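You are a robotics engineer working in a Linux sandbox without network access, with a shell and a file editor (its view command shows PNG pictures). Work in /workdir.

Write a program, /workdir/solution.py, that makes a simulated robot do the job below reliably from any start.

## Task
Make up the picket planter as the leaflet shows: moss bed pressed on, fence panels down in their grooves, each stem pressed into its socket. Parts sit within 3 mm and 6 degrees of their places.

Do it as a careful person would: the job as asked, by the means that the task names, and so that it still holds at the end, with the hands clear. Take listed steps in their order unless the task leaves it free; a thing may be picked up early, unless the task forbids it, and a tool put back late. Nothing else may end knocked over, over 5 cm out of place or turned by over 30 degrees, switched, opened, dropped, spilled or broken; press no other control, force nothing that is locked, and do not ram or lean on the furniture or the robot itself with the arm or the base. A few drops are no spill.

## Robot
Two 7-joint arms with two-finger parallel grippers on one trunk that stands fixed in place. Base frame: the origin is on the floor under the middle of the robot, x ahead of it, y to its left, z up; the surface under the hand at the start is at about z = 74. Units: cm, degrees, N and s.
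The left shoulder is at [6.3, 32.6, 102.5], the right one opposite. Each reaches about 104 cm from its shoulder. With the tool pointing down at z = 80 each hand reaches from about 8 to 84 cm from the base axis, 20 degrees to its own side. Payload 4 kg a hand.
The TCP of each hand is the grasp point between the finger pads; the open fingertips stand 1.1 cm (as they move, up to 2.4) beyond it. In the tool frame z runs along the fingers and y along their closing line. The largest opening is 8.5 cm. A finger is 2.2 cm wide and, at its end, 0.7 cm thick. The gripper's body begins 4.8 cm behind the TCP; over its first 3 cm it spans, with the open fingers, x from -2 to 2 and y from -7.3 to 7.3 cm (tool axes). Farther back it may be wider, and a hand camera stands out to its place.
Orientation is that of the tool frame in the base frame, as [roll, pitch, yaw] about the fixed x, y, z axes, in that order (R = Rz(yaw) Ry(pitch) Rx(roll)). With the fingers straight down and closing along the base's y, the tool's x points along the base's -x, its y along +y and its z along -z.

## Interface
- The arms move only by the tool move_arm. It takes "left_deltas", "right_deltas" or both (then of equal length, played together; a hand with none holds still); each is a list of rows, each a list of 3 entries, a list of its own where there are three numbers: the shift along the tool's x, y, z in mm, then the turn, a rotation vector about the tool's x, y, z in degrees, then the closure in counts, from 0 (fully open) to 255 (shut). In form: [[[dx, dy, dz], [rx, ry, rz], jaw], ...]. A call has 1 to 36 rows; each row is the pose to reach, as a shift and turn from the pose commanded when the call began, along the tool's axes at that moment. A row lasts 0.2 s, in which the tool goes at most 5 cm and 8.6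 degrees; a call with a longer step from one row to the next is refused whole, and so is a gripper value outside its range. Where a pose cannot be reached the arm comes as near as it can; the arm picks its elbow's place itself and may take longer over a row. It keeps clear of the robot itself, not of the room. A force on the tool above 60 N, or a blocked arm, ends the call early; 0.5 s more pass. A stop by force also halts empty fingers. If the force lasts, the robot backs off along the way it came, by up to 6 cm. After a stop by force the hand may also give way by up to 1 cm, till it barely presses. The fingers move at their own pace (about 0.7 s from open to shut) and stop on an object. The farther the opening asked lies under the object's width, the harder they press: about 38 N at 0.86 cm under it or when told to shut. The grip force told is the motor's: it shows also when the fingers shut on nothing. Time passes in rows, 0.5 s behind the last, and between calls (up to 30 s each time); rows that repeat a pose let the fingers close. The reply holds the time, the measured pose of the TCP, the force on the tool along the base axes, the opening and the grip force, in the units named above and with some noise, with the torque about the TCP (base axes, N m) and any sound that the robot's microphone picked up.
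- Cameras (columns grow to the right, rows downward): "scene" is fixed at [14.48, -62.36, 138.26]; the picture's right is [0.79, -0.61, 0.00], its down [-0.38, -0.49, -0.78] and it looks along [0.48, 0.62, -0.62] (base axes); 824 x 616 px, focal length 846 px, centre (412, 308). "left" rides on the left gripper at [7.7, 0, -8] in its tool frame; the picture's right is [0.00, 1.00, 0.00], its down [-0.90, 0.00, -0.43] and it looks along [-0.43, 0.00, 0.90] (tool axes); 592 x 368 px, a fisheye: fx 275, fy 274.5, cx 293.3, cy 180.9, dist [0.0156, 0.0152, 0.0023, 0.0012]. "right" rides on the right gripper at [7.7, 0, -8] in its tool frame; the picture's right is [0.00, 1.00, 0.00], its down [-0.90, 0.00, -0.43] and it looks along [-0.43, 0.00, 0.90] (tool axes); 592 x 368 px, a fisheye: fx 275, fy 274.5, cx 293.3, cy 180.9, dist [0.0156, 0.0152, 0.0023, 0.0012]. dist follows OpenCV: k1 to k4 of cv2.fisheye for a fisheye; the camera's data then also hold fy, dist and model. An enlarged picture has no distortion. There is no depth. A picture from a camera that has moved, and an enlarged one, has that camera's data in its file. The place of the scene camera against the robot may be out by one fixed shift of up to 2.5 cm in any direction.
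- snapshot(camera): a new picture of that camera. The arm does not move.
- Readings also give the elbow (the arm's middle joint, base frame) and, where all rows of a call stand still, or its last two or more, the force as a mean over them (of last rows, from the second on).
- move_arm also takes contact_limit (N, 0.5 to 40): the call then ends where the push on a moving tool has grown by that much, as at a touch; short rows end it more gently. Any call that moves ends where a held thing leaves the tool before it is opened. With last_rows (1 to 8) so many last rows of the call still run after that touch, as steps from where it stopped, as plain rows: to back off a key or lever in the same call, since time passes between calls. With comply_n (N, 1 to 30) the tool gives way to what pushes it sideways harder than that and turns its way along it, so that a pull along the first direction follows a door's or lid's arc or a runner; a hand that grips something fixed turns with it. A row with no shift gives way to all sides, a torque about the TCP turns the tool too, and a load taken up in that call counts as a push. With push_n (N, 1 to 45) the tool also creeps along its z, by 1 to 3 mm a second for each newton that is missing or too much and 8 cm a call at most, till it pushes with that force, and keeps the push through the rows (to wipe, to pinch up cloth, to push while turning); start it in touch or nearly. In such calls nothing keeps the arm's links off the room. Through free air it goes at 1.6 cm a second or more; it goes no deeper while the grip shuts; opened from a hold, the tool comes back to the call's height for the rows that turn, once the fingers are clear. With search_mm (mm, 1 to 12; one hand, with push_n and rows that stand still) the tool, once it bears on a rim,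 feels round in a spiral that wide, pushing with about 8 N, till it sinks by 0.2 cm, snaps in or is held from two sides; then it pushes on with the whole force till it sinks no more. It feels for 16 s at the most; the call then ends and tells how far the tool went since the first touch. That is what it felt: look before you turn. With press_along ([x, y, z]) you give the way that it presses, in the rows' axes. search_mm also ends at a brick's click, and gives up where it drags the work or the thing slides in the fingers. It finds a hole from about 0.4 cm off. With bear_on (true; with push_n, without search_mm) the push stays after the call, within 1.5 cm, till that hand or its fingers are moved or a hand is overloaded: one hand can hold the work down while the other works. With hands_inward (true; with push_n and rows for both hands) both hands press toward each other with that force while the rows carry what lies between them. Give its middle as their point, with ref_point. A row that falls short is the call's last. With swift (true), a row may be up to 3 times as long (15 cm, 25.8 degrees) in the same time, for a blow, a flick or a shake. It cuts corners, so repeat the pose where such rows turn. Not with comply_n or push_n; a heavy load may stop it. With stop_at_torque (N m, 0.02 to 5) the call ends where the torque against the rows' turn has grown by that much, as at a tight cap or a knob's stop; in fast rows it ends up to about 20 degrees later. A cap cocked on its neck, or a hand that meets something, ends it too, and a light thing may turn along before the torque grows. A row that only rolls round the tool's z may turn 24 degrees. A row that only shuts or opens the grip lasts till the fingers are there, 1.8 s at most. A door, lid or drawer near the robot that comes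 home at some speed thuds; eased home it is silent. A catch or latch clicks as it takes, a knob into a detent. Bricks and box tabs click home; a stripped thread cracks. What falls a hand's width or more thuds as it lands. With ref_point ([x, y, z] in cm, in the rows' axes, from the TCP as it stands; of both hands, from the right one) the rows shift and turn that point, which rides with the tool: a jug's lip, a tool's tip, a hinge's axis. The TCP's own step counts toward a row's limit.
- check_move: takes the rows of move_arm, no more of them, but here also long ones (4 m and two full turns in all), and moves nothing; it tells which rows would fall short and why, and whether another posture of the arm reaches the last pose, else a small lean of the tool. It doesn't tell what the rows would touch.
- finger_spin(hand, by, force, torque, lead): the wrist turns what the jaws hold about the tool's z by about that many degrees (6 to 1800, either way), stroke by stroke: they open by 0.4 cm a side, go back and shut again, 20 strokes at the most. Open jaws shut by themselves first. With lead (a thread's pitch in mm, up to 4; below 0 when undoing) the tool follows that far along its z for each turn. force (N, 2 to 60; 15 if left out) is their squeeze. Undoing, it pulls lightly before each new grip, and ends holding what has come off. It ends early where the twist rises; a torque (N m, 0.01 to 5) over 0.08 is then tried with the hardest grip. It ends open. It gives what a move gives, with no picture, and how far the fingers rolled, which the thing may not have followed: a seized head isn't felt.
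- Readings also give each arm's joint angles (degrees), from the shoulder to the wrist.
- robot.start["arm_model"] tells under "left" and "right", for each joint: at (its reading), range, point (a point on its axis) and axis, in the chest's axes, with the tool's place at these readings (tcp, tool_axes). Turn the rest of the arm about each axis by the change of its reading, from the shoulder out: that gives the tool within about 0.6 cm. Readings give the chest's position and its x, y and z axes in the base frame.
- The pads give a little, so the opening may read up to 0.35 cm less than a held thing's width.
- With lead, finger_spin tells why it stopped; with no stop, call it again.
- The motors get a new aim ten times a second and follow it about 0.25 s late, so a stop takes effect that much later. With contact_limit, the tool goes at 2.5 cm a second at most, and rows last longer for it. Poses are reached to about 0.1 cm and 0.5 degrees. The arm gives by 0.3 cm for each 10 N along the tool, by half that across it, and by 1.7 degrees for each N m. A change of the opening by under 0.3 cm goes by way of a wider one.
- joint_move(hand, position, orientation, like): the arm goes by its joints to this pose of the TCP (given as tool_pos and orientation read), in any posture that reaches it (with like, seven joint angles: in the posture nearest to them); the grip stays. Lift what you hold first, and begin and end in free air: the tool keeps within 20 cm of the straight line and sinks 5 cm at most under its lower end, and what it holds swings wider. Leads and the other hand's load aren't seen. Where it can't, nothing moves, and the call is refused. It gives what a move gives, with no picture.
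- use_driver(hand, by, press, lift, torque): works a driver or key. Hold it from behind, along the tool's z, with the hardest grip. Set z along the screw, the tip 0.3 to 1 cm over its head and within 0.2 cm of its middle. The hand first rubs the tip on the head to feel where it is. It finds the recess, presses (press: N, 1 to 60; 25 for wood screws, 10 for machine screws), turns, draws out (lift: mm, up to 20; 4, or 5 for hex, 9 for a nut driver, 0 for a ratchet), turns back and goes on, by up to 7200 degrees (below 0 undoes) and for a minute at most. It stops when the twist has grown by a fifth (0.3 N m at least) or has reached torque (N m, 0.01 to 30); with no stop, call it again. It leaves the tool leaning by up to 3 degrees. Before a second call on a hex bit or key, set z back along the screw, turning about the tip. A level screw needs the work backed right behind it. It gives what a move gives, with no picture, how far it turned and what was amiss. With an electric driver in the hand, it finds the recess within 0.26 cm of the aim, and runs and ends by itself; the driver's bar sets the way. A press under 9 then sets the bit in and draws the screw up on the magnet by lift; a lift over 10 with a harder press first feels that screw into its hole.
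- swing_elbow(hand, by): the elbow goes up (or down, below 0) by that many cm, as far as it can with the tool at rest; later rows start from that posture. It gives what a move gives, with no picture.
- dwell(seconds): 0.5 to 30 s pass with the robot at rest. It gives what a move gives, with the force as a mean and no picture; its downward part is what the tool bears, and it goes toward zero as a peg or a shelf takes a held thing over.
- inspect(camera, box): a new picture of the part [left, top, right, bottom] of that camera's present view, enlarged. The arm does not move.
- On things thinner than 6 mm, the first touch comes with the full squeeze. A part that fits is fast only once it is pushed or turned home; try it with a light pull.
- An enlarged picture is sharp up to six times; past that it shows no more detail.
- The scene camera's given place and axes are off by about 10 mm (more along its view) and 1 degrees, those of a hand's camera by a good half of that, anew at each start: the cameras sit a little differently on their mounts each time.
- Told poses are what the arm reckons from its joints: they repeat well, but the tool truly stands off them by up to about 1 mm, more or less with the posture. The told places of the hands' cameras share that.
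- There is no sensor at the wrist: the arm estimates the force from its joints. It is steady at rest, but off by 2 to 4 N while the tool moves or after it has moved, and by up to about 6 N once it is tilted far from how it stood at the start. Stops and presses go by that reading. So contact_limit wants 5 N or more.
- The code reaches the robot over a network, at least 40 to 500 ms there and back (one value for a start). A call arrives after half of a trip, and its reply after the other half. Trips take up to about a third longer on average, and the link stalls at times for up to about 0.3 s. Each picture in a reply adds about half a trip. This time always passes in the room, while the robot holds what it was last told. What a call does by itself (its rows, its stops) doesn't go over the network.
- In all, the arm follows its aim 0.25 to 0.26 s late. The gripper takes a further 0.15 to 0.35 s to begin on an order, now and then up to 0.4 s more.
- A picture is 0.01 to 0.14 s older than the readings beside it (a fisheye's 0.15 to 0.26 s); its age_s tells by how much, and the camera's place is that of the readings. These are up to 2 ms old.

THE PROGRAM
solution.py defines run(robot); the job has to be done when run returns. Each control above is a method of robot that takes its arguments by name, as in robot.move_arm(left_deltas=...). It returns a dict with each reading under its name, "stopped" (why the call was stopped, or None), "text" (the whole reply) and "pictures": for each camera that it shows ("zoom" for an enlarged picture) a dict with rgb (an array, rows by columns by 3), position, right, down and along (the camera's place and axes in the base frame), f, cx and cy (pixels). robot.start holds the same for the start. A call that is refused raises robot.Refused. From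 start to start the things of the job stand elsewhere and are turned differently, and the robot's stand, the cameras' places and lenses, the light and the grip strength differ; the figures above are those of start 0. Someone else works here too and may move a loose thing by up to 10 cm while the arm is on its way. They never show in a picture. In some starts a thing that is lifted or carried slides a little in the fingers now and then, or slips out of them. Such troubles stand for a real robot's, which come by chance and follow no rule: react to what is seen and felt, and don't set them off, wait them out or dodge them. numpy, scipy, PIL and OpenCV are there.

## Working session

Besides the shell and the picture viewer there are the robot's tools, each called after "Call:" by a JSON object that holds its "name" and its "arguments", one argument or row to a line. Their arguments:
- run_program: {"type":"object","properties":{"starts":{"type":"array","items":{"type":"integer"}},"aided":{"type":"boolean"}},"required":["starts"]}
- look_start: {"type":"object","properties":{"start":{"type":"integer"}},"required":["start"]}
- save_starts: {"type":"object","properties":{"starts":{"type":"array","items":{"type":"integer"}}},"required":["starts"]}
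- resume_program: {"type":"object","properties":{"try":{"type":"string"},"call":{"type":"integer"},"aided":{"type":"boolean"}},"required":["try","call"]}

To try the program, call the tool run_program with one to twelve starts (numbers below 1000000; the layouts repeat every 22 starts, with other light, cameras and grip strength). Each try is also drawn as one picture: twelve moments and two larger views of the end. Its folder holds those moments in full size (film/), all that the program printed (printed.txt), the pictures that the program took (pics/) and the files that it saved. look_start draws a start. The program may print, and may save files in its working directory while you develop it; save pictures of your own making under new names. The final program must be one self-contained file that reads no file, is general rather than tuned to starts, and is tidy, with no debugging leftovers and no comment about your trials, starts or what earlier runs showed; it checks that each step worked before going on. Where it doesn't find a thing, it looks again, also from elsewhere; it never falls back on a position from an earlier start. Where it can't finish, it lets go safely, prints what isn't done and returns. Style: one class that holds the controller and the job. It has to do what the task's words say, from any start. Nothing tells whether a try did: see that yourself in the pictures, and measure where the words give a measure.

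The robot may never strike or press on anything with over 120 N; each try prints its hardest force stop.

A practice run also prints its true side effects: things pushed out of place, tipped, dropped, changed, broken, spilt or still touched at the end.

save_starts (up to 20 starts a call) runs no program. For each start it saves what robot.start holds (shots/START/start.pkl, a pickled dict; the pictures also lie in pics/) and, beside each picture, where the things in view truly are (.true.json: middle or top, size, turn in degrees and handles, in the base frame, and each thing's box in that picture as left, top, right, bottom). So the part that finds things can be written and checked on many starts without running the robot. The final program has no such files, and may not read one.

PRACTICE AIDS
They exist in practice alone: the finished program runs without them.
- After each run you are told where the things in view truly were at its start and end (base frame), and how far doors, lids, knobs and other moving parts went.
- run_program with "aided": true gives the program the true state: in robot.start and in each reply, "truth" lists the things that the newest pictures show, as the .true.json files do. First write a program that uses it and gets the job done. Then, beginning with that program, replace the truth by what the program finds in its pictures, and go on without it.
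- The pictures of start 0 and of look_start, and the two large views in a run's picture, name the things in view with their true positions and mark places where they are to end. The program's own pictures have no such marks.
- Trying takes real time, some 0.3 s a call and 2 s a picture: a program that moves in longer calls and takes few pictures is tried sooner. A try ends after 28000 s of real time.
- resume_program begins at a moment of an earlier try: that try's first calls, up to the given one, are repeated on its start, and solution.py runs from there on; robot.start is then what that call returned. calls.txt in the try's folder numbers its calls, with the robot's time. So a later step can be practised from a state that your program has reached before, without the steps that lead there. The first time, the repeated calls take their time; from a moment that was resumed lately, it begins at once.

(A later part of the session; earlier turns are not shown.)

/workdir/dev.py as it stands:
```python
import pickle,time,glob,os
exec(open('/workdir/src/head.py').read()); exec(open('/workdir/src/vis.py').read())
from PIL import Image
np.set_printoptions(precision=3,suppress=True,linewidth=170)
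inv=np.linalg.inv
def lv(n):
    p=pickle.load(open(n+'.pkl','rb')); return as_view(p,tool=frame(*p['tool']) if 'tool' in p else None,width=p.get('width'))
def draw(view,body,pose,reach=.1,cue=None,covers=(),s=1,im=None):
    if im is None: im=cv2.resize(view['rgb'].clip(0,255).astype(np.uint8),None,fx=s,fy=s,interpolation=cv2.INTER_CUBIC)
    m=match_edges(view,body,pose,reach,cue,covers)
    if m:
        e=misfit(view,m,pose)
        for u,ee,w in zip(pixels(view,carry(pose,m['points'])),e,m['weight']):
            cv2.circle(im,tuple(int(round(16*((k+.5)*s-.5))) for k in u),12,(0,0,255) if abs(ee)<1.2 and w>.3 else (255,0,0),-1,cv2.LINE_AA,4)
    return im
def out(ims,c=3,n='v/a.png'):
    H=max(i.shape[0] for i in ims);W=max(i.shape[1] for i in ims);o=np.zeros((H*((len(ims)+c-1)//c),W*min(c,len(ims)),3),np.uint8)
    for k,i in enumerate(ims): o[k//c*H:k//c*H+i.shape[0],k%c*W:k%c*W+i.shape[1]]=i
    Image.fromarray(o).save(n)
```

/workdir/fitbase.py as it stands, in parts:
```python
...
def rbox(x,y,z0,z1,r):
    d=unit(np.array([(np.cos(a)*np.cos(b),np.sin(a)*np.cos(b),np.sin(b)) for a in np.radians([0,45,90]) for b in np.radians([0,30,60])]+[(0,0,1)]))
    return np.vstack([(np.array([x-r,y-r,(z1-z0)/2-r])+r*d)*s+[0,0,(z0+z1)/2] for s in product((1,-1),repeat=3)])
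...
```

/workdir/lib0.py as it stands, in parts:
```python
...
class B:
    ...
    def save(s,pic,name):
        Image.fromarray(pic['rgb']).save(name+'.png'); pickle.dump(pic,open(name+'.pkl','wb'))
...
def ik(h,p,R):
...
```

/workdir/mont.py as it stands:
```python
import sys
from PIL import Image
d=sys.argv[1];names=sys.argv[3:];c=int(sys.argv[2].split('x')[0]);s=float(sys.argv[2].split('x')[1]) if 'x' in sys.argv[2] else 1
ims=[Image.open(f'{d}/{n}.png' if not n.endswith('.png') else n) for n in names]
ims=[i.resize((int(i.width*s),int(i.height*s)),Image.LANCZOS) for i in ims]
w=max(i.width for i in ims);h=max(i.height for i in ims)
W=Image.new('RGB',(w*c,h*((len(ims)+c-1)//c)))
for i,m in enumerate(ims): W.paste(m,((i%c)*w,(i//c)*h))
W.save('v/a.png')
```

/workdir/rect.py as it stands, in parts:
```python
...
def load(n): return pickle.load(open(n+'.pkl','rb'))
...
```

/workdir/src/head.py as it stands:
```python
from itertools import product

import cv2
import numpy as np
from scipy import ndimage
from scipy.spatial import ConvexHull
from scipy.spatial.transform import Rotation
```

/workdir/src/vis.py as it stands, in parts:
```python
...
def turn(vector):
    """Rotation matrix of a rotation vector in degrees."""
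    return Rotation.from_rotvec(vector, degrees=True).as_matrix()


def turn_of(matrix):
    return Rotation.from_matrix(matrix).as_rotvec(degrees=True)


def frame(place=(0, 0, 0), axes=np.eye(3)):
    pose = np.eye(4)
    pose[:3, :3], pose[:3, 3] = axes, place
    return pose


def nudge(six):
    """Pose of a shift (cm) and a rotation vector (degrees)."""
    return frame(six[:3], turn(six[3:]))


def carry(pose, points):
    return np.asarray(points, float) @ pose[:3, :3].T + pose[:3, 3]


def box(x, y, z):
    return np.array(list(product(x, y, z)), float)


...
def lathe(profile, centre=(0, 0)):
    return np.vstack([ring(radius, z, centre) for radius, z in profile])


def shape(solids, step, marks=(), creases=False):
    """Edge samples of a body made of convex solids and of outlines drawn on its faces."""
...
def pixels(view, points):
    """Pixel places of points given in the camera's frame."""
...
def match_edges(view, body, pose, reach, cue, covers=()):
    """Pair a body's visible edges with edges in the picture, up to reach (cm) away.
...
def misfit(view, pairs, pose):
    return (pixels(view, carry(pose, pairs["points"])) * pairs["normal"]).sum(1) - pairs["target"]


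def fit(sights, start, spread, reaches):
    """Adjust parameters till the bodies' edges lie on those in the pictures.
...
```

View /workdir/v/a.png

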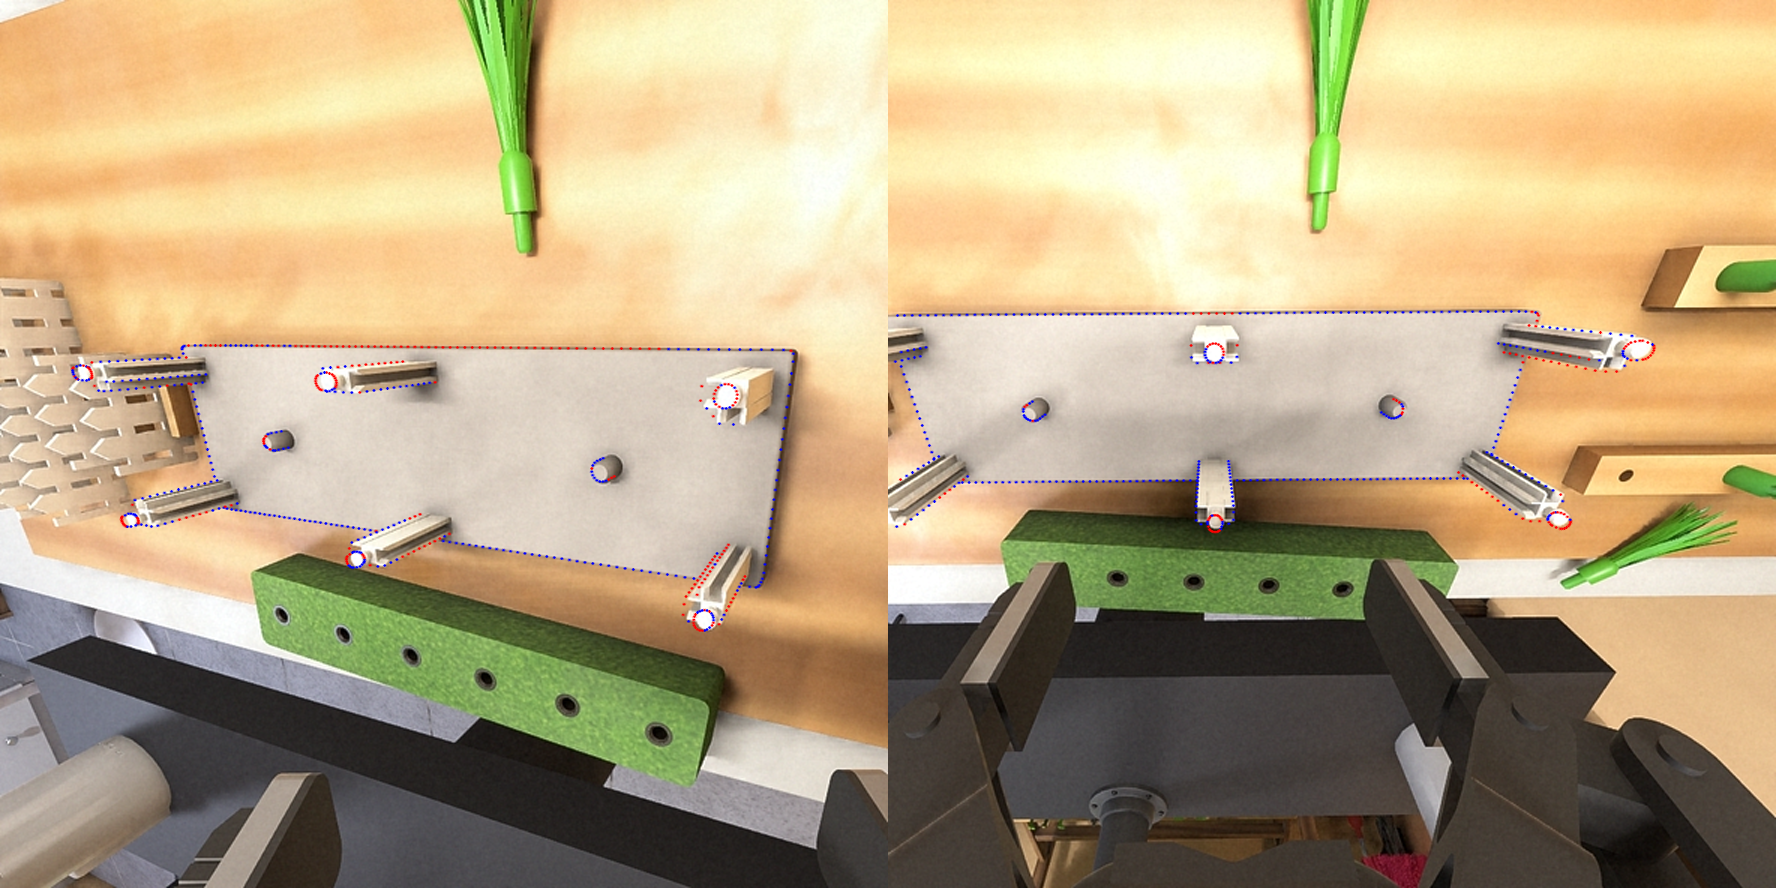

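```bash
cd /workdir; cat >> dev.py <<'E'
from scipy.spatial import cKDTree
def fitdims(build,dims,sights,reaches,spread=(.1,)*3+(.15,)*3,fixed=(),verbose=True):
    """sights: list of [view,pose(cam<-body),cue,covers]; each gets own 6dof nudge (in body frame)"""
    names=[k for k in dims if k not in fixed]; dims=dict(dims); n=len(names); xs=np.zeros((len(sights),6)); spread=np.array(spread)
    for reach in reaches:
        B=build(**dims); D=[]
        for k in names:
            B2=build(**{**dims,k:dims[k]+1e-3}); dd,i=cKDTree(B2['points']).query(B['points']); d=(B2['points'][i]-B['points'])/1e-3; d[dd>8e-3]=0; D.append(d)
        N=n+6*len(sights); H=np.zeros((N,N)); g=np.zeros(N); rows=[]
        for s,(v,pose,cue,cov) in enumerate(sights):
            T=pose@nudge(xs[s]); m=match_edges(v,B,T,reach,cue,cov)
            if m is None: continue
            e=misfit(v,m,T)
            J=[(misfit(v,{**m,'points':m['points']+1e-3*d[m['index']]},T)-e)/1e-3 for d in D]+[(misfit(v,m,pose@nudge(xs[s]+1e-3*r))-e)/1e-3 for r in np.eye(6)]
            rows.append((np.r_[np.arange(n),n+6*s+np.arange(6)],np.array(J).T,e,m))
        st=np.zeros(N); pr=np.r_[np.full(n,4.),np.tile(2/spread**2,len(sights))]
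        for nar in (1,.5,.25,.15,.15,.15):
            H=np.diag(pr);g=pr*np.r_[np.zeros(n),xs.ravel()]
            for ix,J,e,m in rows:
                w=m['weight']/(1+((e+J@st[ix])/max(nar*m['span'],.7))**2)**2
                H[np.ix_(ix,ix)]+=J.T@(w[:,None]*J); g[ix]+=J.T@(w*e)
            st=-np.linalg.solve(H,g)
        for k,d in zip(names,st): dims[k]+=d
        xs+=st[n:].reshape(-1,6)
    if verbose: print({k:round(float(v),3) for k,v in dims.items()},'share',np.mean(np.concatenate([abs(e+J@st[ix])<1.2 for ix,J,e,m in rows])).round(2))
    return dims,xs
E
cat > fitbase2.py <<'E'
from fitbase import *
def base(h=1.6,r=.2,top=6.6,peg=9.4,px=3.6,py=15.2,w=.42,lip=.85,f1=7.1,f2=7.45,fr=.35,fr2=.3,pr=.45,ph=2.6,ph2=2.9,pr2=.3,W=4.6,L=16.2):
    S=[rbox(W,L,0,h,r)]
    for x,y in product((-px,px),(-py,0,py)):
        S.append(box((x-w,x+w),(y-(lip if y>=0 else w),y+(lip if y<=0 else w)),(h,top)))
        if y: S.append(box((x-np.sign(x)*lip,x),(y-w,y+w),(h,top)))
        S.append(lathe([(.26,top+.3),(fr,f1),(fr2,f2)],(x,y)))
    for y in (-peg,peg): S.append(lathe([(pr,h),(pr,ph),(pr2,ph2)],(0,y)))
    return shape(S,.4)
import inspect
if __name__=='__main__':
    d0={k:v.default for k,v in inspect.signature(base).parameters.items()}
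    S=[];B0=shape([rbox(4.6,16.2,0,1.6,.2)],.4);B=base()
    for st in (0,2,13):
      C=np.load(f'runs/006_start{st}/C.npy');C[2]=75.2
      for h in ('left','right'):
        V=[lv(f'runs/006_start{st}/{h}_{k}') for k in range(8)]
        pl=lambda v:(lambda x:inv(v['told']@nudge(x[:6]))@frame(C)@nudge(np.r_[x[6:9],0,0,x[9]]))
        x,sh=fit([(v,B0,pl(v),grey,[]) for v in V],np.zeros(10),[.5]*3+[.6]*3+[1]*4,[1.2,.8,.4,.2,.1])
        x,sh=fit([(v,B,pl(v),None,[]) for v in V],x,[.5]*3+[.6]*3+[1]*4,[.2,.1,.1])
        print(st,h,x,sh.round(2)); np.save(f'runs/006_start{st}/{h}_x.npy',x)
        S+=[[v,pl(v)(x),None,[]] for v in V]
    d,xs=fitdims(base,d0,S,[.2,.15,.1,.1,.1,.1],fixed=('L',))
    print(xs.std(0)); print(xs[:8])
    B=base(**d);out([draw(S[k][0],B,S[k][1]@nudge(xs[k]),s=1.5) for k in (44,45)])
E
python3 fitbase2.py
```

```text
0 left [ 0.232 -0.539  0.034  0.035  0.023 -0.457 -0.009  0.008 -0.024  0.184] [0.63 0.6  0.71 0.71 0.65 0.66 0.74 0.73]
0 right [-0.287 -0.279  0.516 -0.777 -0.582  0.103  0.036  0.053  0.035  0.189] [0.62 0.72 0.64 0.76 0.63 0.74 0.72 0.7 ]
2 left [ 0.447 -0.199  0.024 -0.221  0.078  0.161  0.033 -0.101 -0.002 -0.085] [0.57 0.61 0.63 0.61 0.62 0.66 0.74 0.72]
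2 right [ 0.014 -0.156 -1.387  0.605 -0.199 -0.346  0.076  0.063  0.075  0.211] [0.66 0.74 0.66 0.7  0.71 0.73 0.68 0.78]
13 left [-0.098 -0.208 -0.55   0.518  0.027  0.367  0.093  0.026  0.062 -0.075] [0.72 0.7  0.67 0.71 0.69 0.71 0.71 0.73]
13 right [-0.331 -0.282  0.753 -0.224  0.56   0.323  0.081  0.143  0.051  0.232] [0.77 0.69 0.67 0.74 0.65 0.67 0.74 0.73]
{'h': 1.463, 'r': -0.064, 'top': 6.566, 'peg': 9.432, 'px': 3.616, 'py': 15.244, 'w': 0.417, 'lip': 0.848, 'f1': 7.305, 'f2': 7.554, 'fr': 0.367, 'fr2': 0.325, 'pr': 0.532, 'ph': 2.529, 'ph2': 2.989, 'pr2': 0.308, 'W': 4.528, 'L': 16.2} share 0.81
[0.016 0.041 0.031 0.04  0.045 0.044]
[[-0.05  -0.017  0.026 -0.045  0.01  -0.058]
 [-0.049 -0.045 -0.054  0.026  0.106 -0.029]
 [-0.047  0.053  0.     0.022  0.012 -0.003]
 [-0.038  0.012 -0.005 -0.002  0.146  0.04 ]
 [-0.07  -0.075 -0.077 -0.104  0.165  0.034]
 [-0.033  0.03  -0.02  -0.035  0.058  0.032]
 [-0.042 -0.043 -0.052 -0.045  0.06   0.111]
 [-0.049 -0.018 -0.025  0.054  0.065 -0.026]]
```

```bash
cd /workdir; cat > fitpad.py <<'E'
from fitbase2 import *
d0={k:v.default for k,v in inspect.signature(base).parameters.items()}
d0.update(r=.15,f1=7.3,f2=7.55,fr=.36,fr2=.32,pr=.53,ph=2.55,ph2=3.0)
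S=[];PS={'shut':[],'open':[]};B=base(**d0)
for st in (0,2,13):
  C=np.load(f'runs/006_start{st}/C.npy');C[2]=75.2
  for h in ('left','right'):
    x=np.load(f'runs/006_start{st}/{h}_x.npy')
    V=[lv(f'runs/006_start{st}/{h}_{k}') for k in range(8)]
    pl=lambda v:(lambda x:inv(v['told']@nudge(x[:6]))@frame(C)@nudge(np.r_[x[6:9],0,0,x[9]]))
    x,sh=fit([(v,B,pl(v),None,[]) for v in V],x,[.5]*3+[.6]*3+[1]*4,[.2,.1,.1]);np.save(f'runs/006_start{st}/{h}_x.npy',x)
    S+=[[v,pl(v)(x),None,[]] for v in V]
    M=np.mean([inv(v['tool'])@v['told'] for v in V],0); M=frame(M[:3,3],Rotation.from_matrix(M[:3,:3]).as_matrix())
    print(st,h,x,M[:3,3],np.std([(inv(v['tool'])@v['told'])[:3,3] for v in V],0),turn_of(M[:3,:3]))
    for k in PS: PS[k].append([lv(f'runs/006_start{st}/{h}_{k}'),inv(M@nudge(x[:6])),None,[]])
d,xs=fitdims(base,d0,S,[.15,.1,.1,.1],fixed=('L','W','px','py','r'))
def pads(y0,y1,z0,z1,x=1.1):
    o=[]
    for s in (1,-1):
        q=np.array([[x,s*y0,z0],[x,s*y1,z0],[x,s*y1,z1],[x,s*y0,z1]]); o.append((q[::s],X))
    return shape([],.1,marks=o)
ims=[]
for k,d in (('shut',dict(y0=.1,y1=.7,z0=-1.4,z1=2.35)),('open',dict(y0=4.35,y1=4.95,z0=-2.7,z1=1.05))):
    ims+=[draw(v,pads(**d),T) for v,T,_,_ in PS[k][::2]]
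out(ims)
pickle.dump(PS,open('PS.pkl','wb'))
E
python3 fitpad.py
```

```text
0 left [ 0.249 -0.522  0.022  0.035 -0.001 -0.462 -0.018  0.016 -0.018  0.19 ] [ 7.647  0.006 -7.99 ] [0.027 0.03  0.018] [-19.981 -19.969  88.357]
0 right [-0.287 -0.266  0.506 -0.777 -0.591  0.129  0.029  0.045  0.035  0.159] [ 7.662  0.024 -8.062] [0.027 0.031 0.016] [-20.017 -19.956  88.35 ]
2 left [ 0.455 -0.19   0.007 -0.235  0.069  0.16   0.03  -0.094  0.013 -0.095] [ 7.733  0.026 -7.975] [0.02  0.031 0.024] [-20.074 -19.973  88.362]
2 right [-0.003 -0.133 -1.387  0.616 -0.176 -0.332  0.059  0.058  0.058  0.205] [ 7.738  0.001 -8.067] [0.03  0.034 0.027] [-20.077 -19.967  88.393]
13 left [-0.084 -0.173 -0.54   0.548  0.017  0.343  0.075  0.033  0.056 -0.038] [ 7.728 -0.002 -7.978] [0.021 0.039 0.016] [-19.96  -19.995  88.344]
13 right [-0.322 -0.252  0.753 -0.199  0.55   0.361  0.066  0.125  0.049  0.185] [ 7.726 -0.028 -8.063] [0.032 0.041 0.018] [-19.951 -20.015  88.368]
{'h': 1.554, 'r': 0.15, 'top': 6.595, 'peg': 9.402, 'px': 3.6, 'py': 15.2, 'w': 0.424, 'lip': 0.843, 'f1': 7.367, 'f2': 7.572, 'fr': 0.363, 'fr2': 0.331, 'pr': 0.518, 'ph': 2.575, 'ph2': 3.042, 'pr2': 0.297, 'W': 4.6, 'L': 16.2} share 0.78
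```

View /workdir/v/a.png

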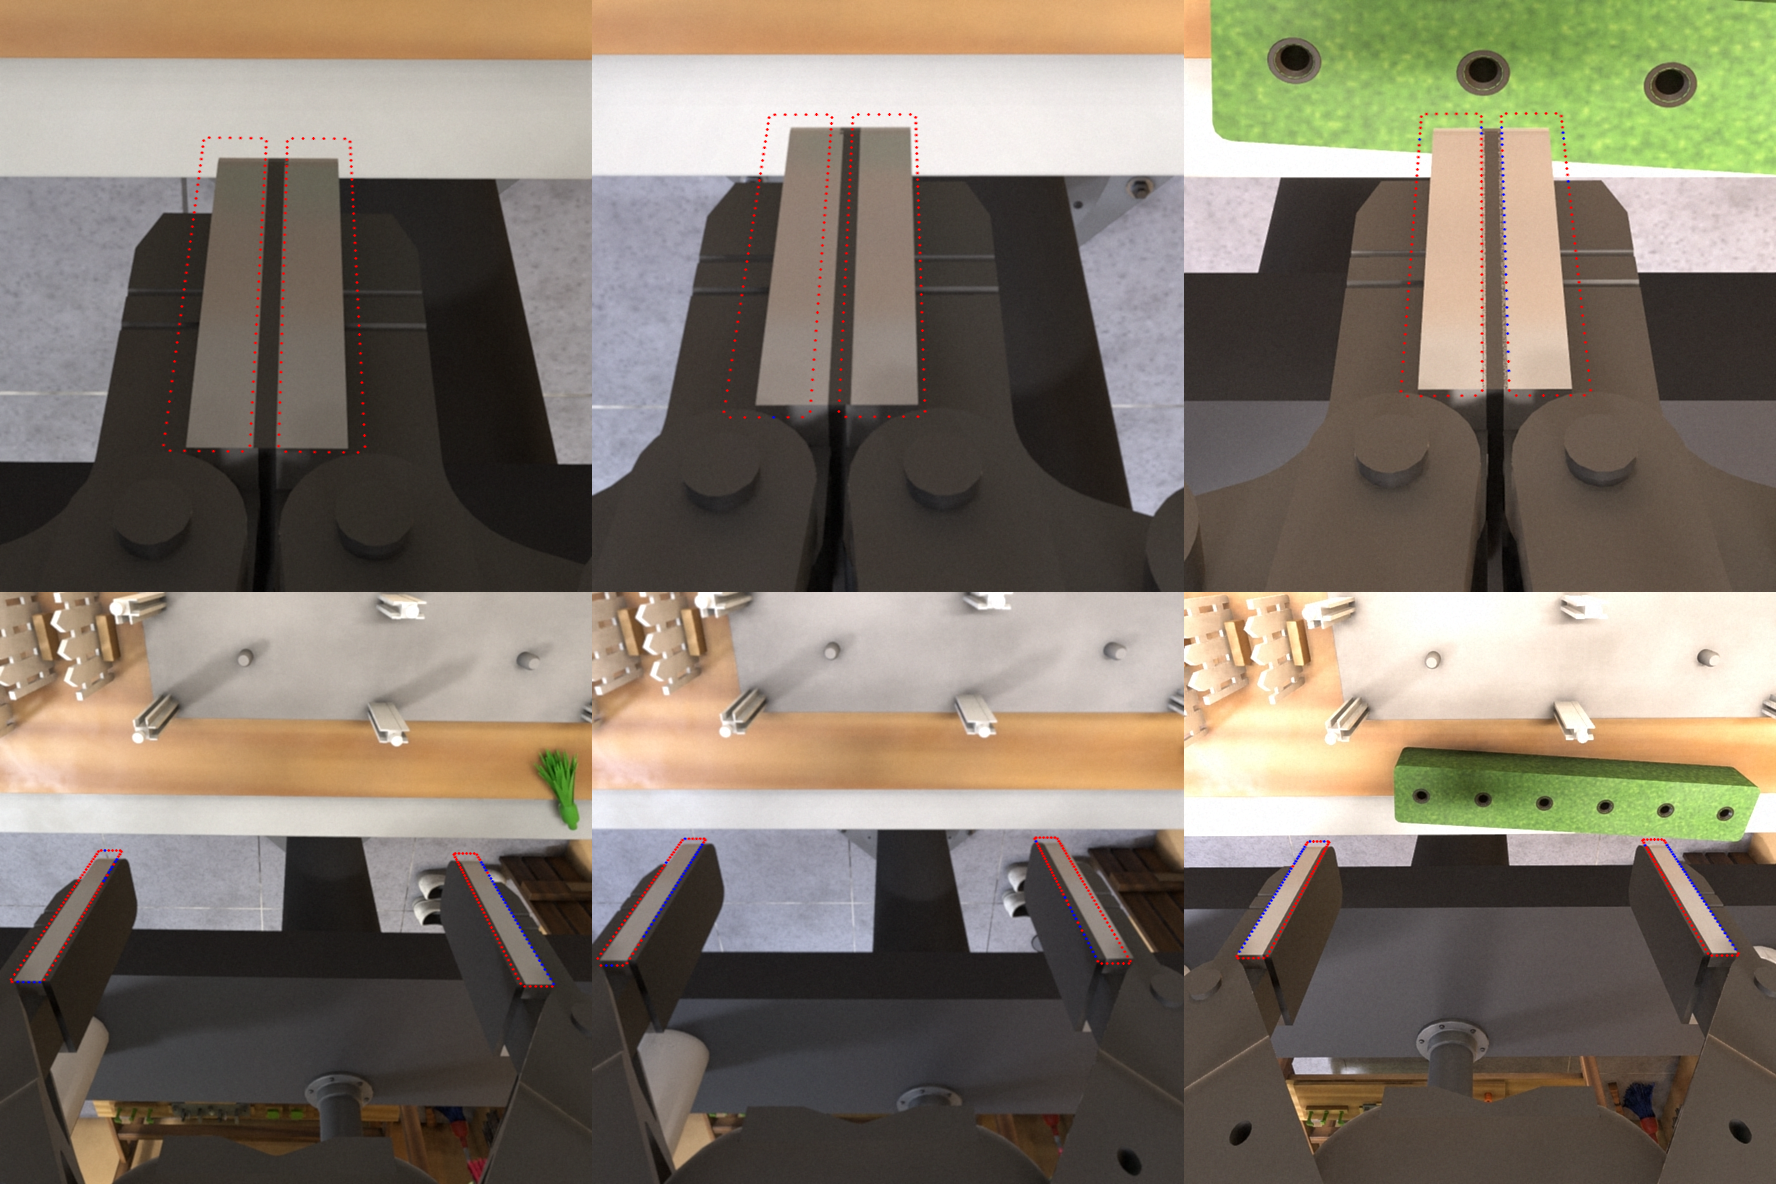

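```bash
cd /workdir; cat > fitpad2.py <<'E'
from dev import *
PS=pickle.load(open('PS.pkl','rb'))
def pads(y0,y1,z0,z1,x=1.1,t=0):
    o=[]
    for s in (1,-1):
        q=np.array([[x,s*y0,z0],[x,s*y1,z0],[x,s*(y1+t),z1],[x,s*(y0+t),z1]]); o.append((q[::s],X))
    return shape([],.1,marks=o)
ims=[]
for k,d in (('shut',dict(y0=.08,y1=.57,z0=-1.35,z1=2.1,t=0)),('open',dict(y0=4.4,y1=4.9,z0=-2.7,z1=.85,t=0))):
    d,xs=fitdims(pads,d,PS[k],[.2,.15,.1,.05,.05,.05],spread=(.06,.06,.06,.1,.1,.1));print(xs)
    ims+=[draw(v,pads(**d),T@nudge(x)) for (v,T,_,_),x in list(zip(PS[k],xs))[1::2]]
out(ims)
E
python3 fitpad2.py
```

```text
{'y0': 0.095, 'y1': 0.568, 'z0': -1.365, 'z1': 2.053, 't': -0.002} share 0.79
[[-0.043  0.018  0.034 -0.006 -0.001 -0.007]
 [-0.04   0.035 -0.023 -0.036 -0.009  0.004]
 [ 0.023  0.084  0.049  0.012 -0.038  0.009]
 [ 0.005  0.026 -0.008 -0.006 -0.019 -0.001]
 [ 0.034 -0.005 -0.005 -0.027  0.01   0.   ]
 [ 0.019 -0.059 -0.046 -0.046  0.058  0.   ]]
{'y0': 4.441, 'y1': 4.953, 'z0': -2.668, 'z1': 0.759, 't': -0.006} share 1.0
[[-0.045  0.022  0.024  0.037  0.003 -0.044]
 [-0.025  0.03  -0.036 -0.006  0.009 -0.021]
 [ 0.024  0.078  0.046 -0.001 -0.023  0.005]
 [ 0.041  0.025 -0.054  0.001 -0.012 -0.007]
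 [ 0.006 -0.01   0.026 -0.032  0.005  0.024]
 [-0.018 -0.062 -0.005 -0.003  0.018 -0.006]]
```

```bash
cd /workdir; cat > lib1.py <<'E'
import pickle
from PIL import Image
def Rz(a): return turn([0,0,a])
def Ry(a): return turn([0,a,0])
def Rx(a): return turn([a,0,0])
UP=np.diag([1.,-1,-1])
inv=np.linalg.inv
def rz(a):
    c,s=np.cos(a),np.sin(a);o=np.zeros_like(c);return np.moveaxis(np.array([[c,-s,o],[s,c,o],[o,o,o+1]]),(0,1),(-2,-1))
def ry(a):
    c,s=np.cos(a),np.sin(a);o=np.zeros_like(c);return np.moveaxis(np.array([[c,o,s],[o,o+1,o],[-s,o,c]]),(0,1),(-2,-1))
E
sed -n '/^def ik/,/^UP=/p' lib0.py | head -n -1 >> lib1.py
cat >> lib1.py <<'E'
CAM=frame([7.7,0,-8],np.array([[0,1,0],[-.9023,0,-.4311],[-.4311,0,.9023]]).T)
def jw(w): return int(np.clip((8.55-w)/.0335,0,255))
class B:
    def __init__(s,robot):
        s.r=robot; s.last=robot.start; s.jaw={h:jw(robot.start[h+'_gripper_width']) if robot.start[h+'_finger_force']<5 else 255 for h in('left','right')}; s.cmd={h:s.pose(h) for h in s.jaw}; s.log=open('log.txt','w')
    def pose(s,h): return frame(s.last[h+'_tool_pos'],Rotation.from_euler('xyz',s.last[h+'_orientation'],degrees=True).as_matrix())
    def go(s,h,p=None,R=None,jaw=None,v=4.,w=8.,hold=1,**kw):
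        T=s.cmd[h]; p=T[:3,3] if p is None else np.array(p,float); R=T[:3,:3] if R is None else R
        if jaw is not None: s.jaw[h]=jaw
        D=inv(T)@frame(p,R); d=D[:3,3]; rv=turn_of(D[:3,:3])
        n=int(min(36-hold,max(1,np.ceil(max(np.linalg.norm(d)/v,np.linalg.norm(rv)/w)))))
        rows=[[list(map(float,d*10*k/n)),list(map(float,rv*k/n)),int(s.jaw[h])] for k in list(range(1,n+1))+[n]*hold]
        s.last=s.r.move_arm(**{h+'_deltas':rows},**kw)
        s.cmd[h]=frame(p,R)
        if s.last['stopped'] or kw or np.linalg.norm(s.pose(h)[:3,3]-p)>.3: s.cmd[h]=s.pose(h)
        ex=[l for l in s.last['text'].split('\n') if not l.startswith(('left_','right_','chest','time_s','truth')) and 'joints allow' not in l]
        if ex: print('   ',ex)
    def jm(s,h,p,R):
        q,m=ik(h,p,R); e=Rotation.from_matrix(R).as_euler('xyz',degrees=True)
        s.last=s.r.joint_move(hand=h,position=list(map(float,p)),orientation=list(map(float,e)),like=list(map(float,q))); s.cmd[h]=frame(p,R)
    def show(s,h,tag=''):
        l=s.last; print(tag,l[h+'_tool_pos'],l[h+'_orientation'],'F',l[h+'_contact_force'],'T',l[h+'_torque'],'w',l[h+'_gripper_width'],l[h+'_finger_force'])
    def truth(s,name,near=None):
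        t=s.last.get('truth');t=t['things'] if isinstance(t,dict) else t
        for o in t or []:
            if name in o['name'] and (near is None or np.linalg.norm(np.array(o['centre'][:2])-near)<4): print('   truth',o['name'],o['centre'],o['yaw'],o['tilt'],o['foot_top_z'])
    def look(s,h,P,rad,name):
        Pc=carry(inv(s.pose(h)@CAM),P); u=pixels(dict(f=275,fy=274.5,cx=293.3,cy=180.9,dist=np.array([0.0156,0.0152,0.0023,0.0012])),Pc); r=275*rad/np.linalg.norm(Pc)
        o=s.r.inspect(camera=h,box=[int(max(0,u[0]-r)),int(max(0,u[1]-r)),int(min(592,u[0]+r)),int(min(368,u[1]+r))]); pic=o['pictures']['zoom']; T=s.pose(h); pic['tool']=(T[:3,3],T[:3,:3]); pic['width']=s.last[h+'_gripper_width']; s.last['truth']=o.get('truth')
        Image.fromarray(pic['rgb']).save(name+'.png'); pickle.dump(pic,open(name+'.pkl','wb'))
def aim(P,R,dist): return np.array(P)-R@CAM[:3,2]*dist-R@CAM[:3,3]
E
cat > ex5.py <<'E'
def run(robot):
    b=B(robot); L,Rr='left','right'
    b.jm(Rr,[35,-50,112],UP); b.jm(L,[50,20,105],UP)
    R=Rz(90+1.17)@UP; G=np.array([62.58,-5.82,78.3])+Rz(1.17)@[0,3.6,0]
    b.go(L,G+[0,0,12],R,jaw=jw(6.5)); b.look(L,G,12,'bed0'); b.go(L,G,v=1.5); b.show(L,'pre'); b.go(L,jaw=255,hold=3); b.show(L,'grip')
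    b.go(L,G+[0,0,12],v=1.5,hold=4); b.show(L,'lift'); b.look(L,G+[0,4,12],7,'bed1'); b.truth('moss')
    T=np.array([52,3.6,78.3+1.6]);b.go(L,T+[0,0,10],Rz(90)@UP,v=2); b.go(L,T+[0,0,2],v=1.5,hold=3);b.show(L,'above');b.look(L,T+[0,8,0],7,'bed2')
    for k in range(8):
        b.go(L,T+[0,0,1.5-.25*k],hold=3); b.show(L,k)
    b.go(L,push_n=25,hold=8); b.show(L,'push')
    b.go(L,T+[0,0,.15],hold=3); b.show(L,'pull');b.go(L,T+[0,0,.3],hold=3); b.show(L,'pull');b.go(L,T,hold=3)
    b.go(L,jaw=jw(6)); b.go(L,T+[0,0,12]); b.look(L,T,12,'bed3'); b.truth('moss');b.truth('base')
    # panel
    G=np.array([53,27.9,81.9]); b.go(L,G+[0,0,10],UP,jaw=jw(1.8)); b.go(L,G,v=1.5); b.go(L,jaw=255,hold=3); b.go(L,G+[0,0,10],v=1.5)
    T=np.array([48.4,7.6,81.9+1.6]); b.go(L,T+[0,0,9],Rz(90)@UP); b.go(L,T+[0,0,5.5],v=1,hold=3); b.show(L,'above');b.look(L,(48.4,15.2,82),3,'pan0')
    for z in (5,4.7,4.4,4,3,2,1,.6,.3,0,-.2):
        b.go(L,T+[0,0,z],v=.5,hold=3); b.show(L,z)
    b.go(L,T);b.go(L,jaw=jw(1.5),hold=3); b.go(L,T+[0,0,12]); b.look(L,T,10,'pan1'); b.truth('fence',(48.4,7.6))
    b.jm(L,[35,50,112],UP)
    # tulip
    R=Rz(90)@UP;G=np.array([58,-31,88.6]); b.jm(Rr,[55,-31,105],R); b.go(Rr,G+[0,0,6],jaw=jw(5)); b.look(Rr,G-[0,0,5],7,'tul0'); b.go(Rr,G,v=1.5); b.go(Rr,jaw=255,hold=3); b.show(Rr,'grip')
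    b.go(Rr,G+[0,0,.4],hold=3); b.show(Rr,'pull');b.go(Rr,G+[0,0,15],v=1.5,hold=3); b.look(Rr,G+[0,0,6],5,'tul1'); b.truth('yellow')
    T=np.array([52,-2.35,88.6+3.4]); b.go(Rr,T+[0,0,11]); b.go(Rr,T+[0,0,2],v=1.5,hold=3); b.show(Rr,'above'); b.look(Rr,(52,-2.35,81),3,'tul2')
    for z in (1.4,1.1,.8,.5,.3,.1,-.1,-.3,-.5):
        b.go(Rr,T+[0,0,z],v=.5,hold=3); b.show(Rr,z)
    b.go(Rr,push_n=25,hold=8); b.show(Rr,'push')
    for z in (0,.2,.4,0): b.go(Rr,T+[0,0,z],hold=3); b.show(Rr,z)
    b.go(Rr,jaw=jw(4.5),hold=3); b.go(Rr,T+[0,0,8]);b.look(Rr,(52,-2.35,84),6,'tul3'); b.truth('yellow')
E
cat src/head.py src/vis.py lib1.py ex5.py > solution.py
```

```text
(no output)
```

Call:
{"name": "run_program", "arguments": {
  "starts": [0],
  "aided": true
}}

```text
start 0: the program ran to its end; ended at 142 s after 77 calls; force stops 0; side effects: none; picture: runs/007_start0/film.png
truly, at the start (base frame, cm): long fence panel middle [53.0, 40.5, 78.1], turned 0.0 degrees; long fence panel middle [53.0, 36.3, 78.1], turned 0.0 degrees; long fence panel middle [53.0, 32.1, 78.1], turned 0.0 degrees; long fence panel middle [53.0, 27.9, 78.1], turned 0.0 degrees; short fence panel middle [53.0, 23.7, 78.1], turned 0.0 degrees; short fence panel middle [53.0, 19.5, 78.1], turned 0.0 degrees; moss bed middle [62.6, -5.8, 76.9], turned -89.0 degrees; red tulip middle [58.0, -24.5, 81.7], turned -90.0 degrees; grass tuft middle [73.2, -20.3, 75.7], turned 143.0 degrees; yellow tulip middle [58.0, -31.0, 82.3], turned -90.0 degrees; yellow tulip middle [47.5, -37.5, 82.3], turned -90.0 degrees; grass tuft middle [41.3, -15.5, 76.0], turned 121.0 degrees; red tulip middle [47.5, -31.0, 81.7], turned -90.0 degrees; planter base middle [52.0, 0.0, 79.0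], turned -90.0 degrees; planter kit board middle [56.0, 0.0, 75.4], turned -90.0 degrees
truly, at the end (base frame, cm): long fence panel middle [53.0, 40.5, 78.1], turned 0.0 degrees; long fence panel middle [53.0, 36.3, 78.1], turned 0.0 degrees; long fence panel middle [53.0, 32.1, 78.1], turned 0.0 degrees; long fence panel middle [48.4, 7.6, 79.7], turned 90.0 degrees; short fence panel middle [53.0, 23.7, 78.1], turned 0.0 degrees; short fence panel middle [53.0, 19.5, 78.1], turned 0.0 degrees; moss bed middle [52.0, 0.0, 78.5], turned -90.0 degrees; red tulip middle [58.0, -24.5, 81.7], turned -90.0 degrees; grass tuft middle [73.2, -20.3, 75.7], turned 142.0 degrees; yellow tulip middle [51.9, -2.3, 86.5], turned -90.0 degrees; yellow tulip middle [47.5, -37.5, 82.3], turned -90.0 degrees; grass tuft middle [41.3, -15.5, 76.0], turned 121.0 degrees; red tulip middle [47.5, -31.0, 81.7], turned -90.0 degrees; planter base middle [52.0, 0.0, 79.0], turned -90.0 degrees; planter kit board middle [56.0, 0.0, 75.4], turned -90.0 degrees; planter leaflet middle [90.8, 1.0, 87.3], turned -84.0 degrees
.0, 0.2, 90.0] F [2.0, 0.6, 1.4] T [-0.01, 0.22, 0.05] w 0.32 33.0
0.6 [48.38, 7.55, 83.99] [-180.0, 0.2, 90.0] F [2.6, 0.2, 1.9] T [0.03, 0.34, 0.02] w 0.32 32.8
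0.3 [48.37, 7.54, 83.73] [-180.0, 0.2, 90.0] F [2.3, 0.7, 1.8] T [-0.14, 0.29, 0.05] w 0.32 33.2
0 [48.37, 7.54, 83.43] [-180.0, 0.2, 90.0] F [2.2, 0.7, 1.0] T [-0.11, 0.29, 0.08] w 0.32 33.8
-0.2 [48.39, 7.49, 83.36] [179.9, 0.1, 90.1] F [1.5, -0.1, 3.9] T [0.07, 0.16, 0.09] w 0.32 33.1
   truth long fence panel [48.4, 7.6, 79.7] 90.0 0 [76.8, 82.6]
grip [58.0, -31.03, 88.63] [-180.0, -0.2, 89.9] F [-0.1, 1.0, 1.1] T [-0.02, -0.09, 0.01] w 2.52 38.2
pull [57.99, -31.03, 88.99] [-180.0, -0.2, 89.9] F [-0.7, 0.7, 0.3] T [-0.04, -0.14, 0.11] w 2.52 37.9
   truth yellow tulip [58.0, -31.0, 97.3] -90.0 1 [90.3, 104.2]
   truth yellow tulip [47.5, -37.5, 82.3] -90.0 0 [75.4, 89.2]
above [51.99, -2.4, 94.06] [-180.0, -0.3, 89.9] F [-0.5, 0.7, 0.6] T [-0.26, -0.27, 0.23] w 2.52 37.6
1.4 [51.99, -2.41, 93.4] [-179.9, -0.3, 89.9] F [-0.3, 0.6, 1.2] T [-0.15, -0.08, 0.3] w 2.52 38.1
1.1 [51.98, -2.38, 93.13] [-179.9, -0.3, 89.9] F [-0.4, 0.9, 1.8] T [-0.04, -0.12, 0.33] w 2.52 37.4
0.8 [51.99, -2.37, 92.93] [-179.9, -0.3, 89.9] F [-0.2, 1.0, 3.7] T [-0.04, -0.11, 0.26] w 2.52 37.5
0.5 [51.97, -2.37, 92.66] [-180.0, -0.3, 89.9] F [-0.1, 1.4, 4.9] T [-0.15, -0.16, 0.21] w 2.52 37.9
0.3 [51.98, -2.36, 92.55] [-180.0, -0.3, 89.9] F [-1.2, 1.3, 7.3] T [-0.22, -0.21, 0.21] w 2.52 37.8
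0.1 [52.0, -2.36, 92.46] [-180.0, -0.2, 89.9] F [-1.4, -0.8, 8.1] T [-0.02, -0.21, 0.22] w 2.52 38.0
    ['heard: snap']
-0.1 [52.02, -2.33, 92.03] [-180.0, -0.2, 89.9] F [-1.7, -0.6, 10.9] T [-0.15, -0.12, 0.23] w 2.52 37.8
-0.3 [52.08, -2.27, 92.02] [179.9, -0.3, 89.9] F [-1.9, -0.9, 13.6] T [-0.09, -0.16, 0.17] w 2.52 37.8
-0.5 [52.13, -2.24, 92.0] [179.6, -0.4, 89.9] F [-1.2, -0.2, 19.4] T [-0.07, -0.18, 0.11] w 2.52 38.3
push [52.1, -2.23, 91.58] [179.4, -0.5, 89.9] F [-1.3, 0.4, 23.4] T [-0.12, -0.26, 0.08] w 2.52 38.0
0 [52.02, -2.38, 91.6] [179.4, -0.5, 89.9] F [-0.1, 2.3, 16.3] T [-0.22, -0.42, 0.07] w 2.52 38.0
0.2 [51.98, -2.39, 91.6] [179.5, -0.3, 89.9] F [2.2, 2.9, 8.7] T [-0.34, -0.36, 0.08] w 2.52 38.3
0.4 [51.9, -2.55, 91.61] [179.8, 0.0, 89.9] F [2.5, 1.7, -4.0] T [-0.17, -0.53, 0.14] w 2.52 37.5
0 [51.92, -2.31, 92.35] [-180.0, 0.2, 89.9] F [0.1, -0.3, -0.2] T [-0.22, -0.4, 0.1] w 2.52 38.3
   truth yellow tulip [51.9, -2.3, 86.5] -90.0 1 [79.6, 93.4]
   truth yellow tulip [47.5, -37.5, 82.3] -90.0 0 [75.4, 89.2]
```

```bash
cd /workdir; head -32 runs/007_start0/printed.txt; python3 mont.py runs/007_start0 4x0.7 bed1 bed2 bed3 pan0 tul0 tul1 tul2 tul3
```

```text
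pre [62.49, -2.21, 78.28] [-179.8, 0.0, 91.0] F [3.0, -0.3, 3.8] T [0.03, 0.37, 0.17] w 6.51 0.1
grip [62.51, -2.22, 78.32] [-179.9, 0.0, 91.0] F [3.0, -0.1, 3.2] T [-0.07, 0.38, 0.12] w 5.0 37.4
lift [62.53, -2.21, 90.27] [-179.9, 0.0, 91.0] F [1.7, -0.3, -1.2] T [0.26, 0.23, 0.22] w 5.0 37.6
   truth moss bed [62.6, -5.8, 88.9] -89.0 0 [87.1, 90.6]
above [52.02, 3.62, 81.9] [179.9, 0.0, 90.0] F [1.9, -0.6, 0.0] T [0.11, 0.13, 0.09] w 5.0 37.4
0 [51.94, 3.59, 81.38] [179.9, 0.0, 90.0] F [2.0, -0.2, 1.7] T [0.07, 0.19, 0.15] w 5.0 37.5
1 [51.95, 3.61, 81.14] [179.9, 0.0, 90.0] F [1.5, -0.3, 2.0] T [0.12, 0.1, 0.2] w 5.0 38.0
2 [51.98, 3.58, 80.88] [179.9, 0.0, 90.0] F [1.5, -0.2, 2.2] T [0.08, 0.21, 0.12] w 5.0 37.7
3 [51.97, 3.57, 80.67] [179.9, 0.0, 90.0] F [1.4, -0.6, 2.3] T [0.24, 0.17, 0.01] w 5.0 37.9
4 [51.97, 3.6, 80.39] [179.9, 0.0, 90.0] F [1.7, -0.1, 2.3] T [0.13, 0.2, 0.16] w 5.0 37.5
5 [51.98, 3.57, 80.18] [179.9, 0.0, 90.0] F [1.7, -0.1, 1.9] T [0.07, 0.13, 0.21] w 5.0 37.4
6 [52.01, 3.58, 80.02] [179.8, 0.0, 90.0] F [1.4, 0.1, 3.6] T [0.01, 0.05, 0.29] w 5.0 37.5
    ['heard: snap']
7 [52.01, 3.61, 79.91] [179.7, 0.1, 90.0] F [0.1, 1.0, 6.8] T [0.03, 0.0, 0.3] w 5.0 37.6
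push [52.02, 3.6, 79.9] [179.8, 0.1, 90.0] F [-5.2, 4.5, 24.5] T [-0.07, 0.21, -0.02] w 5.0 38.6
pull [52.02, 3.6, 79.9] [179.8, 0.1, 90.0] F [-4.5, 4.0, 21.3] T [-0.17, 0.16, 0.01] w 5.0 36.9
pull [52.03, 3.59, 79.9] [179.8, 0.1, 90.0] F [-3.9, 3.6, 19.6] T [-0.19, 0.16, 0.17] w 5.0 37.6
   truth moss bed [52.0, 0.0, 78.5] -90.0 0 [76.8, 80.2]
   truth planter base [52.0, 0.0, 79.0] -90.0 0 [75.2, 82.7]
above [48.36, 7.61, 88.91] [-180.0, 0.2, 90.1] F [1.5, 1.2, 2.4] T [-0.18, 0.18, 0.14] w 0.32 32.7
5 [48.4, 7.6, 88.41] [-180.0, 0.2, 90.1] F [1.0, 2.1, 2.8] T [-0.29, 0.08, 0.1] w 0.32 33.4
4.7 [48.4, 7.62, 88.12] [-180.0, 0.2, 90.1] F [1.7, 1.3, 2.5] T [-0.24, 0.12, 0.08] w 0.32 33.1
4.4 [48.41, 7.6, 87.83] [-180.0, 0.2, 90.1] F [1.3, 0.9, 3.1] T [-0.11, 0.11, 0.14] w 0.32 33.2
4 [48.35, 7.61, 87.38] [-180.0, 0.2, 90.0] F [2.0, 0.4, 2.8] T [0.01, 0.23, 0.1] w 0.32 33.6
3 [48.38, 7.63, 86.42] [-180.0, 0.2, 90.1] F [1.5, 0.3, 2.5] T [-0.1, 0.22, 0.19] w 0.32 33.4
2 [48.38, 7.62, 85.42] [-180.0, 0.2, 90.1] F [2.0, 0.1, 2.0] T [-0.05, 0.34, 0.15] w 0.32 33.4
1 [48.36, 7.53, 84.41] [-180.0, 0.2, 90.0] F [2.0, 0.6, 1.4] T [-0.01, 0.22, 0.05] w 0.32 33.0
0.6 [48.38, 7.55, 83.99] [-180.0, 0.2, 90.0] F [2.6, 0.2, 1.9] T [0.03, 0.34, 0.02] w 0.32 32.8
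0.3 [48.37, 7.54, 83.73] [-180.0, 0.2, 90.0] F [2.3, 0.7, 1.8] T [-0.14, 0.29, 0.05] w 0.32 33.2
0 [48.37, 7.54, 83.43] [-180.0, 0.2, 90.0] F [2.2, 0.7, 1.0] T [-0.11, 0.29, 0.08] w 0.32 33.8
-0.2 [48.39, 7.49, 83.36] [179.9, 0.1, 90.1] F [1.5, -0.1, 3.9] T [0.07, 0.16, 0.09] w 0.32 33.1
   truth long fence panel [48.4, 7.6, 79.7] 90.0 0 [76.8, 82.6]
```

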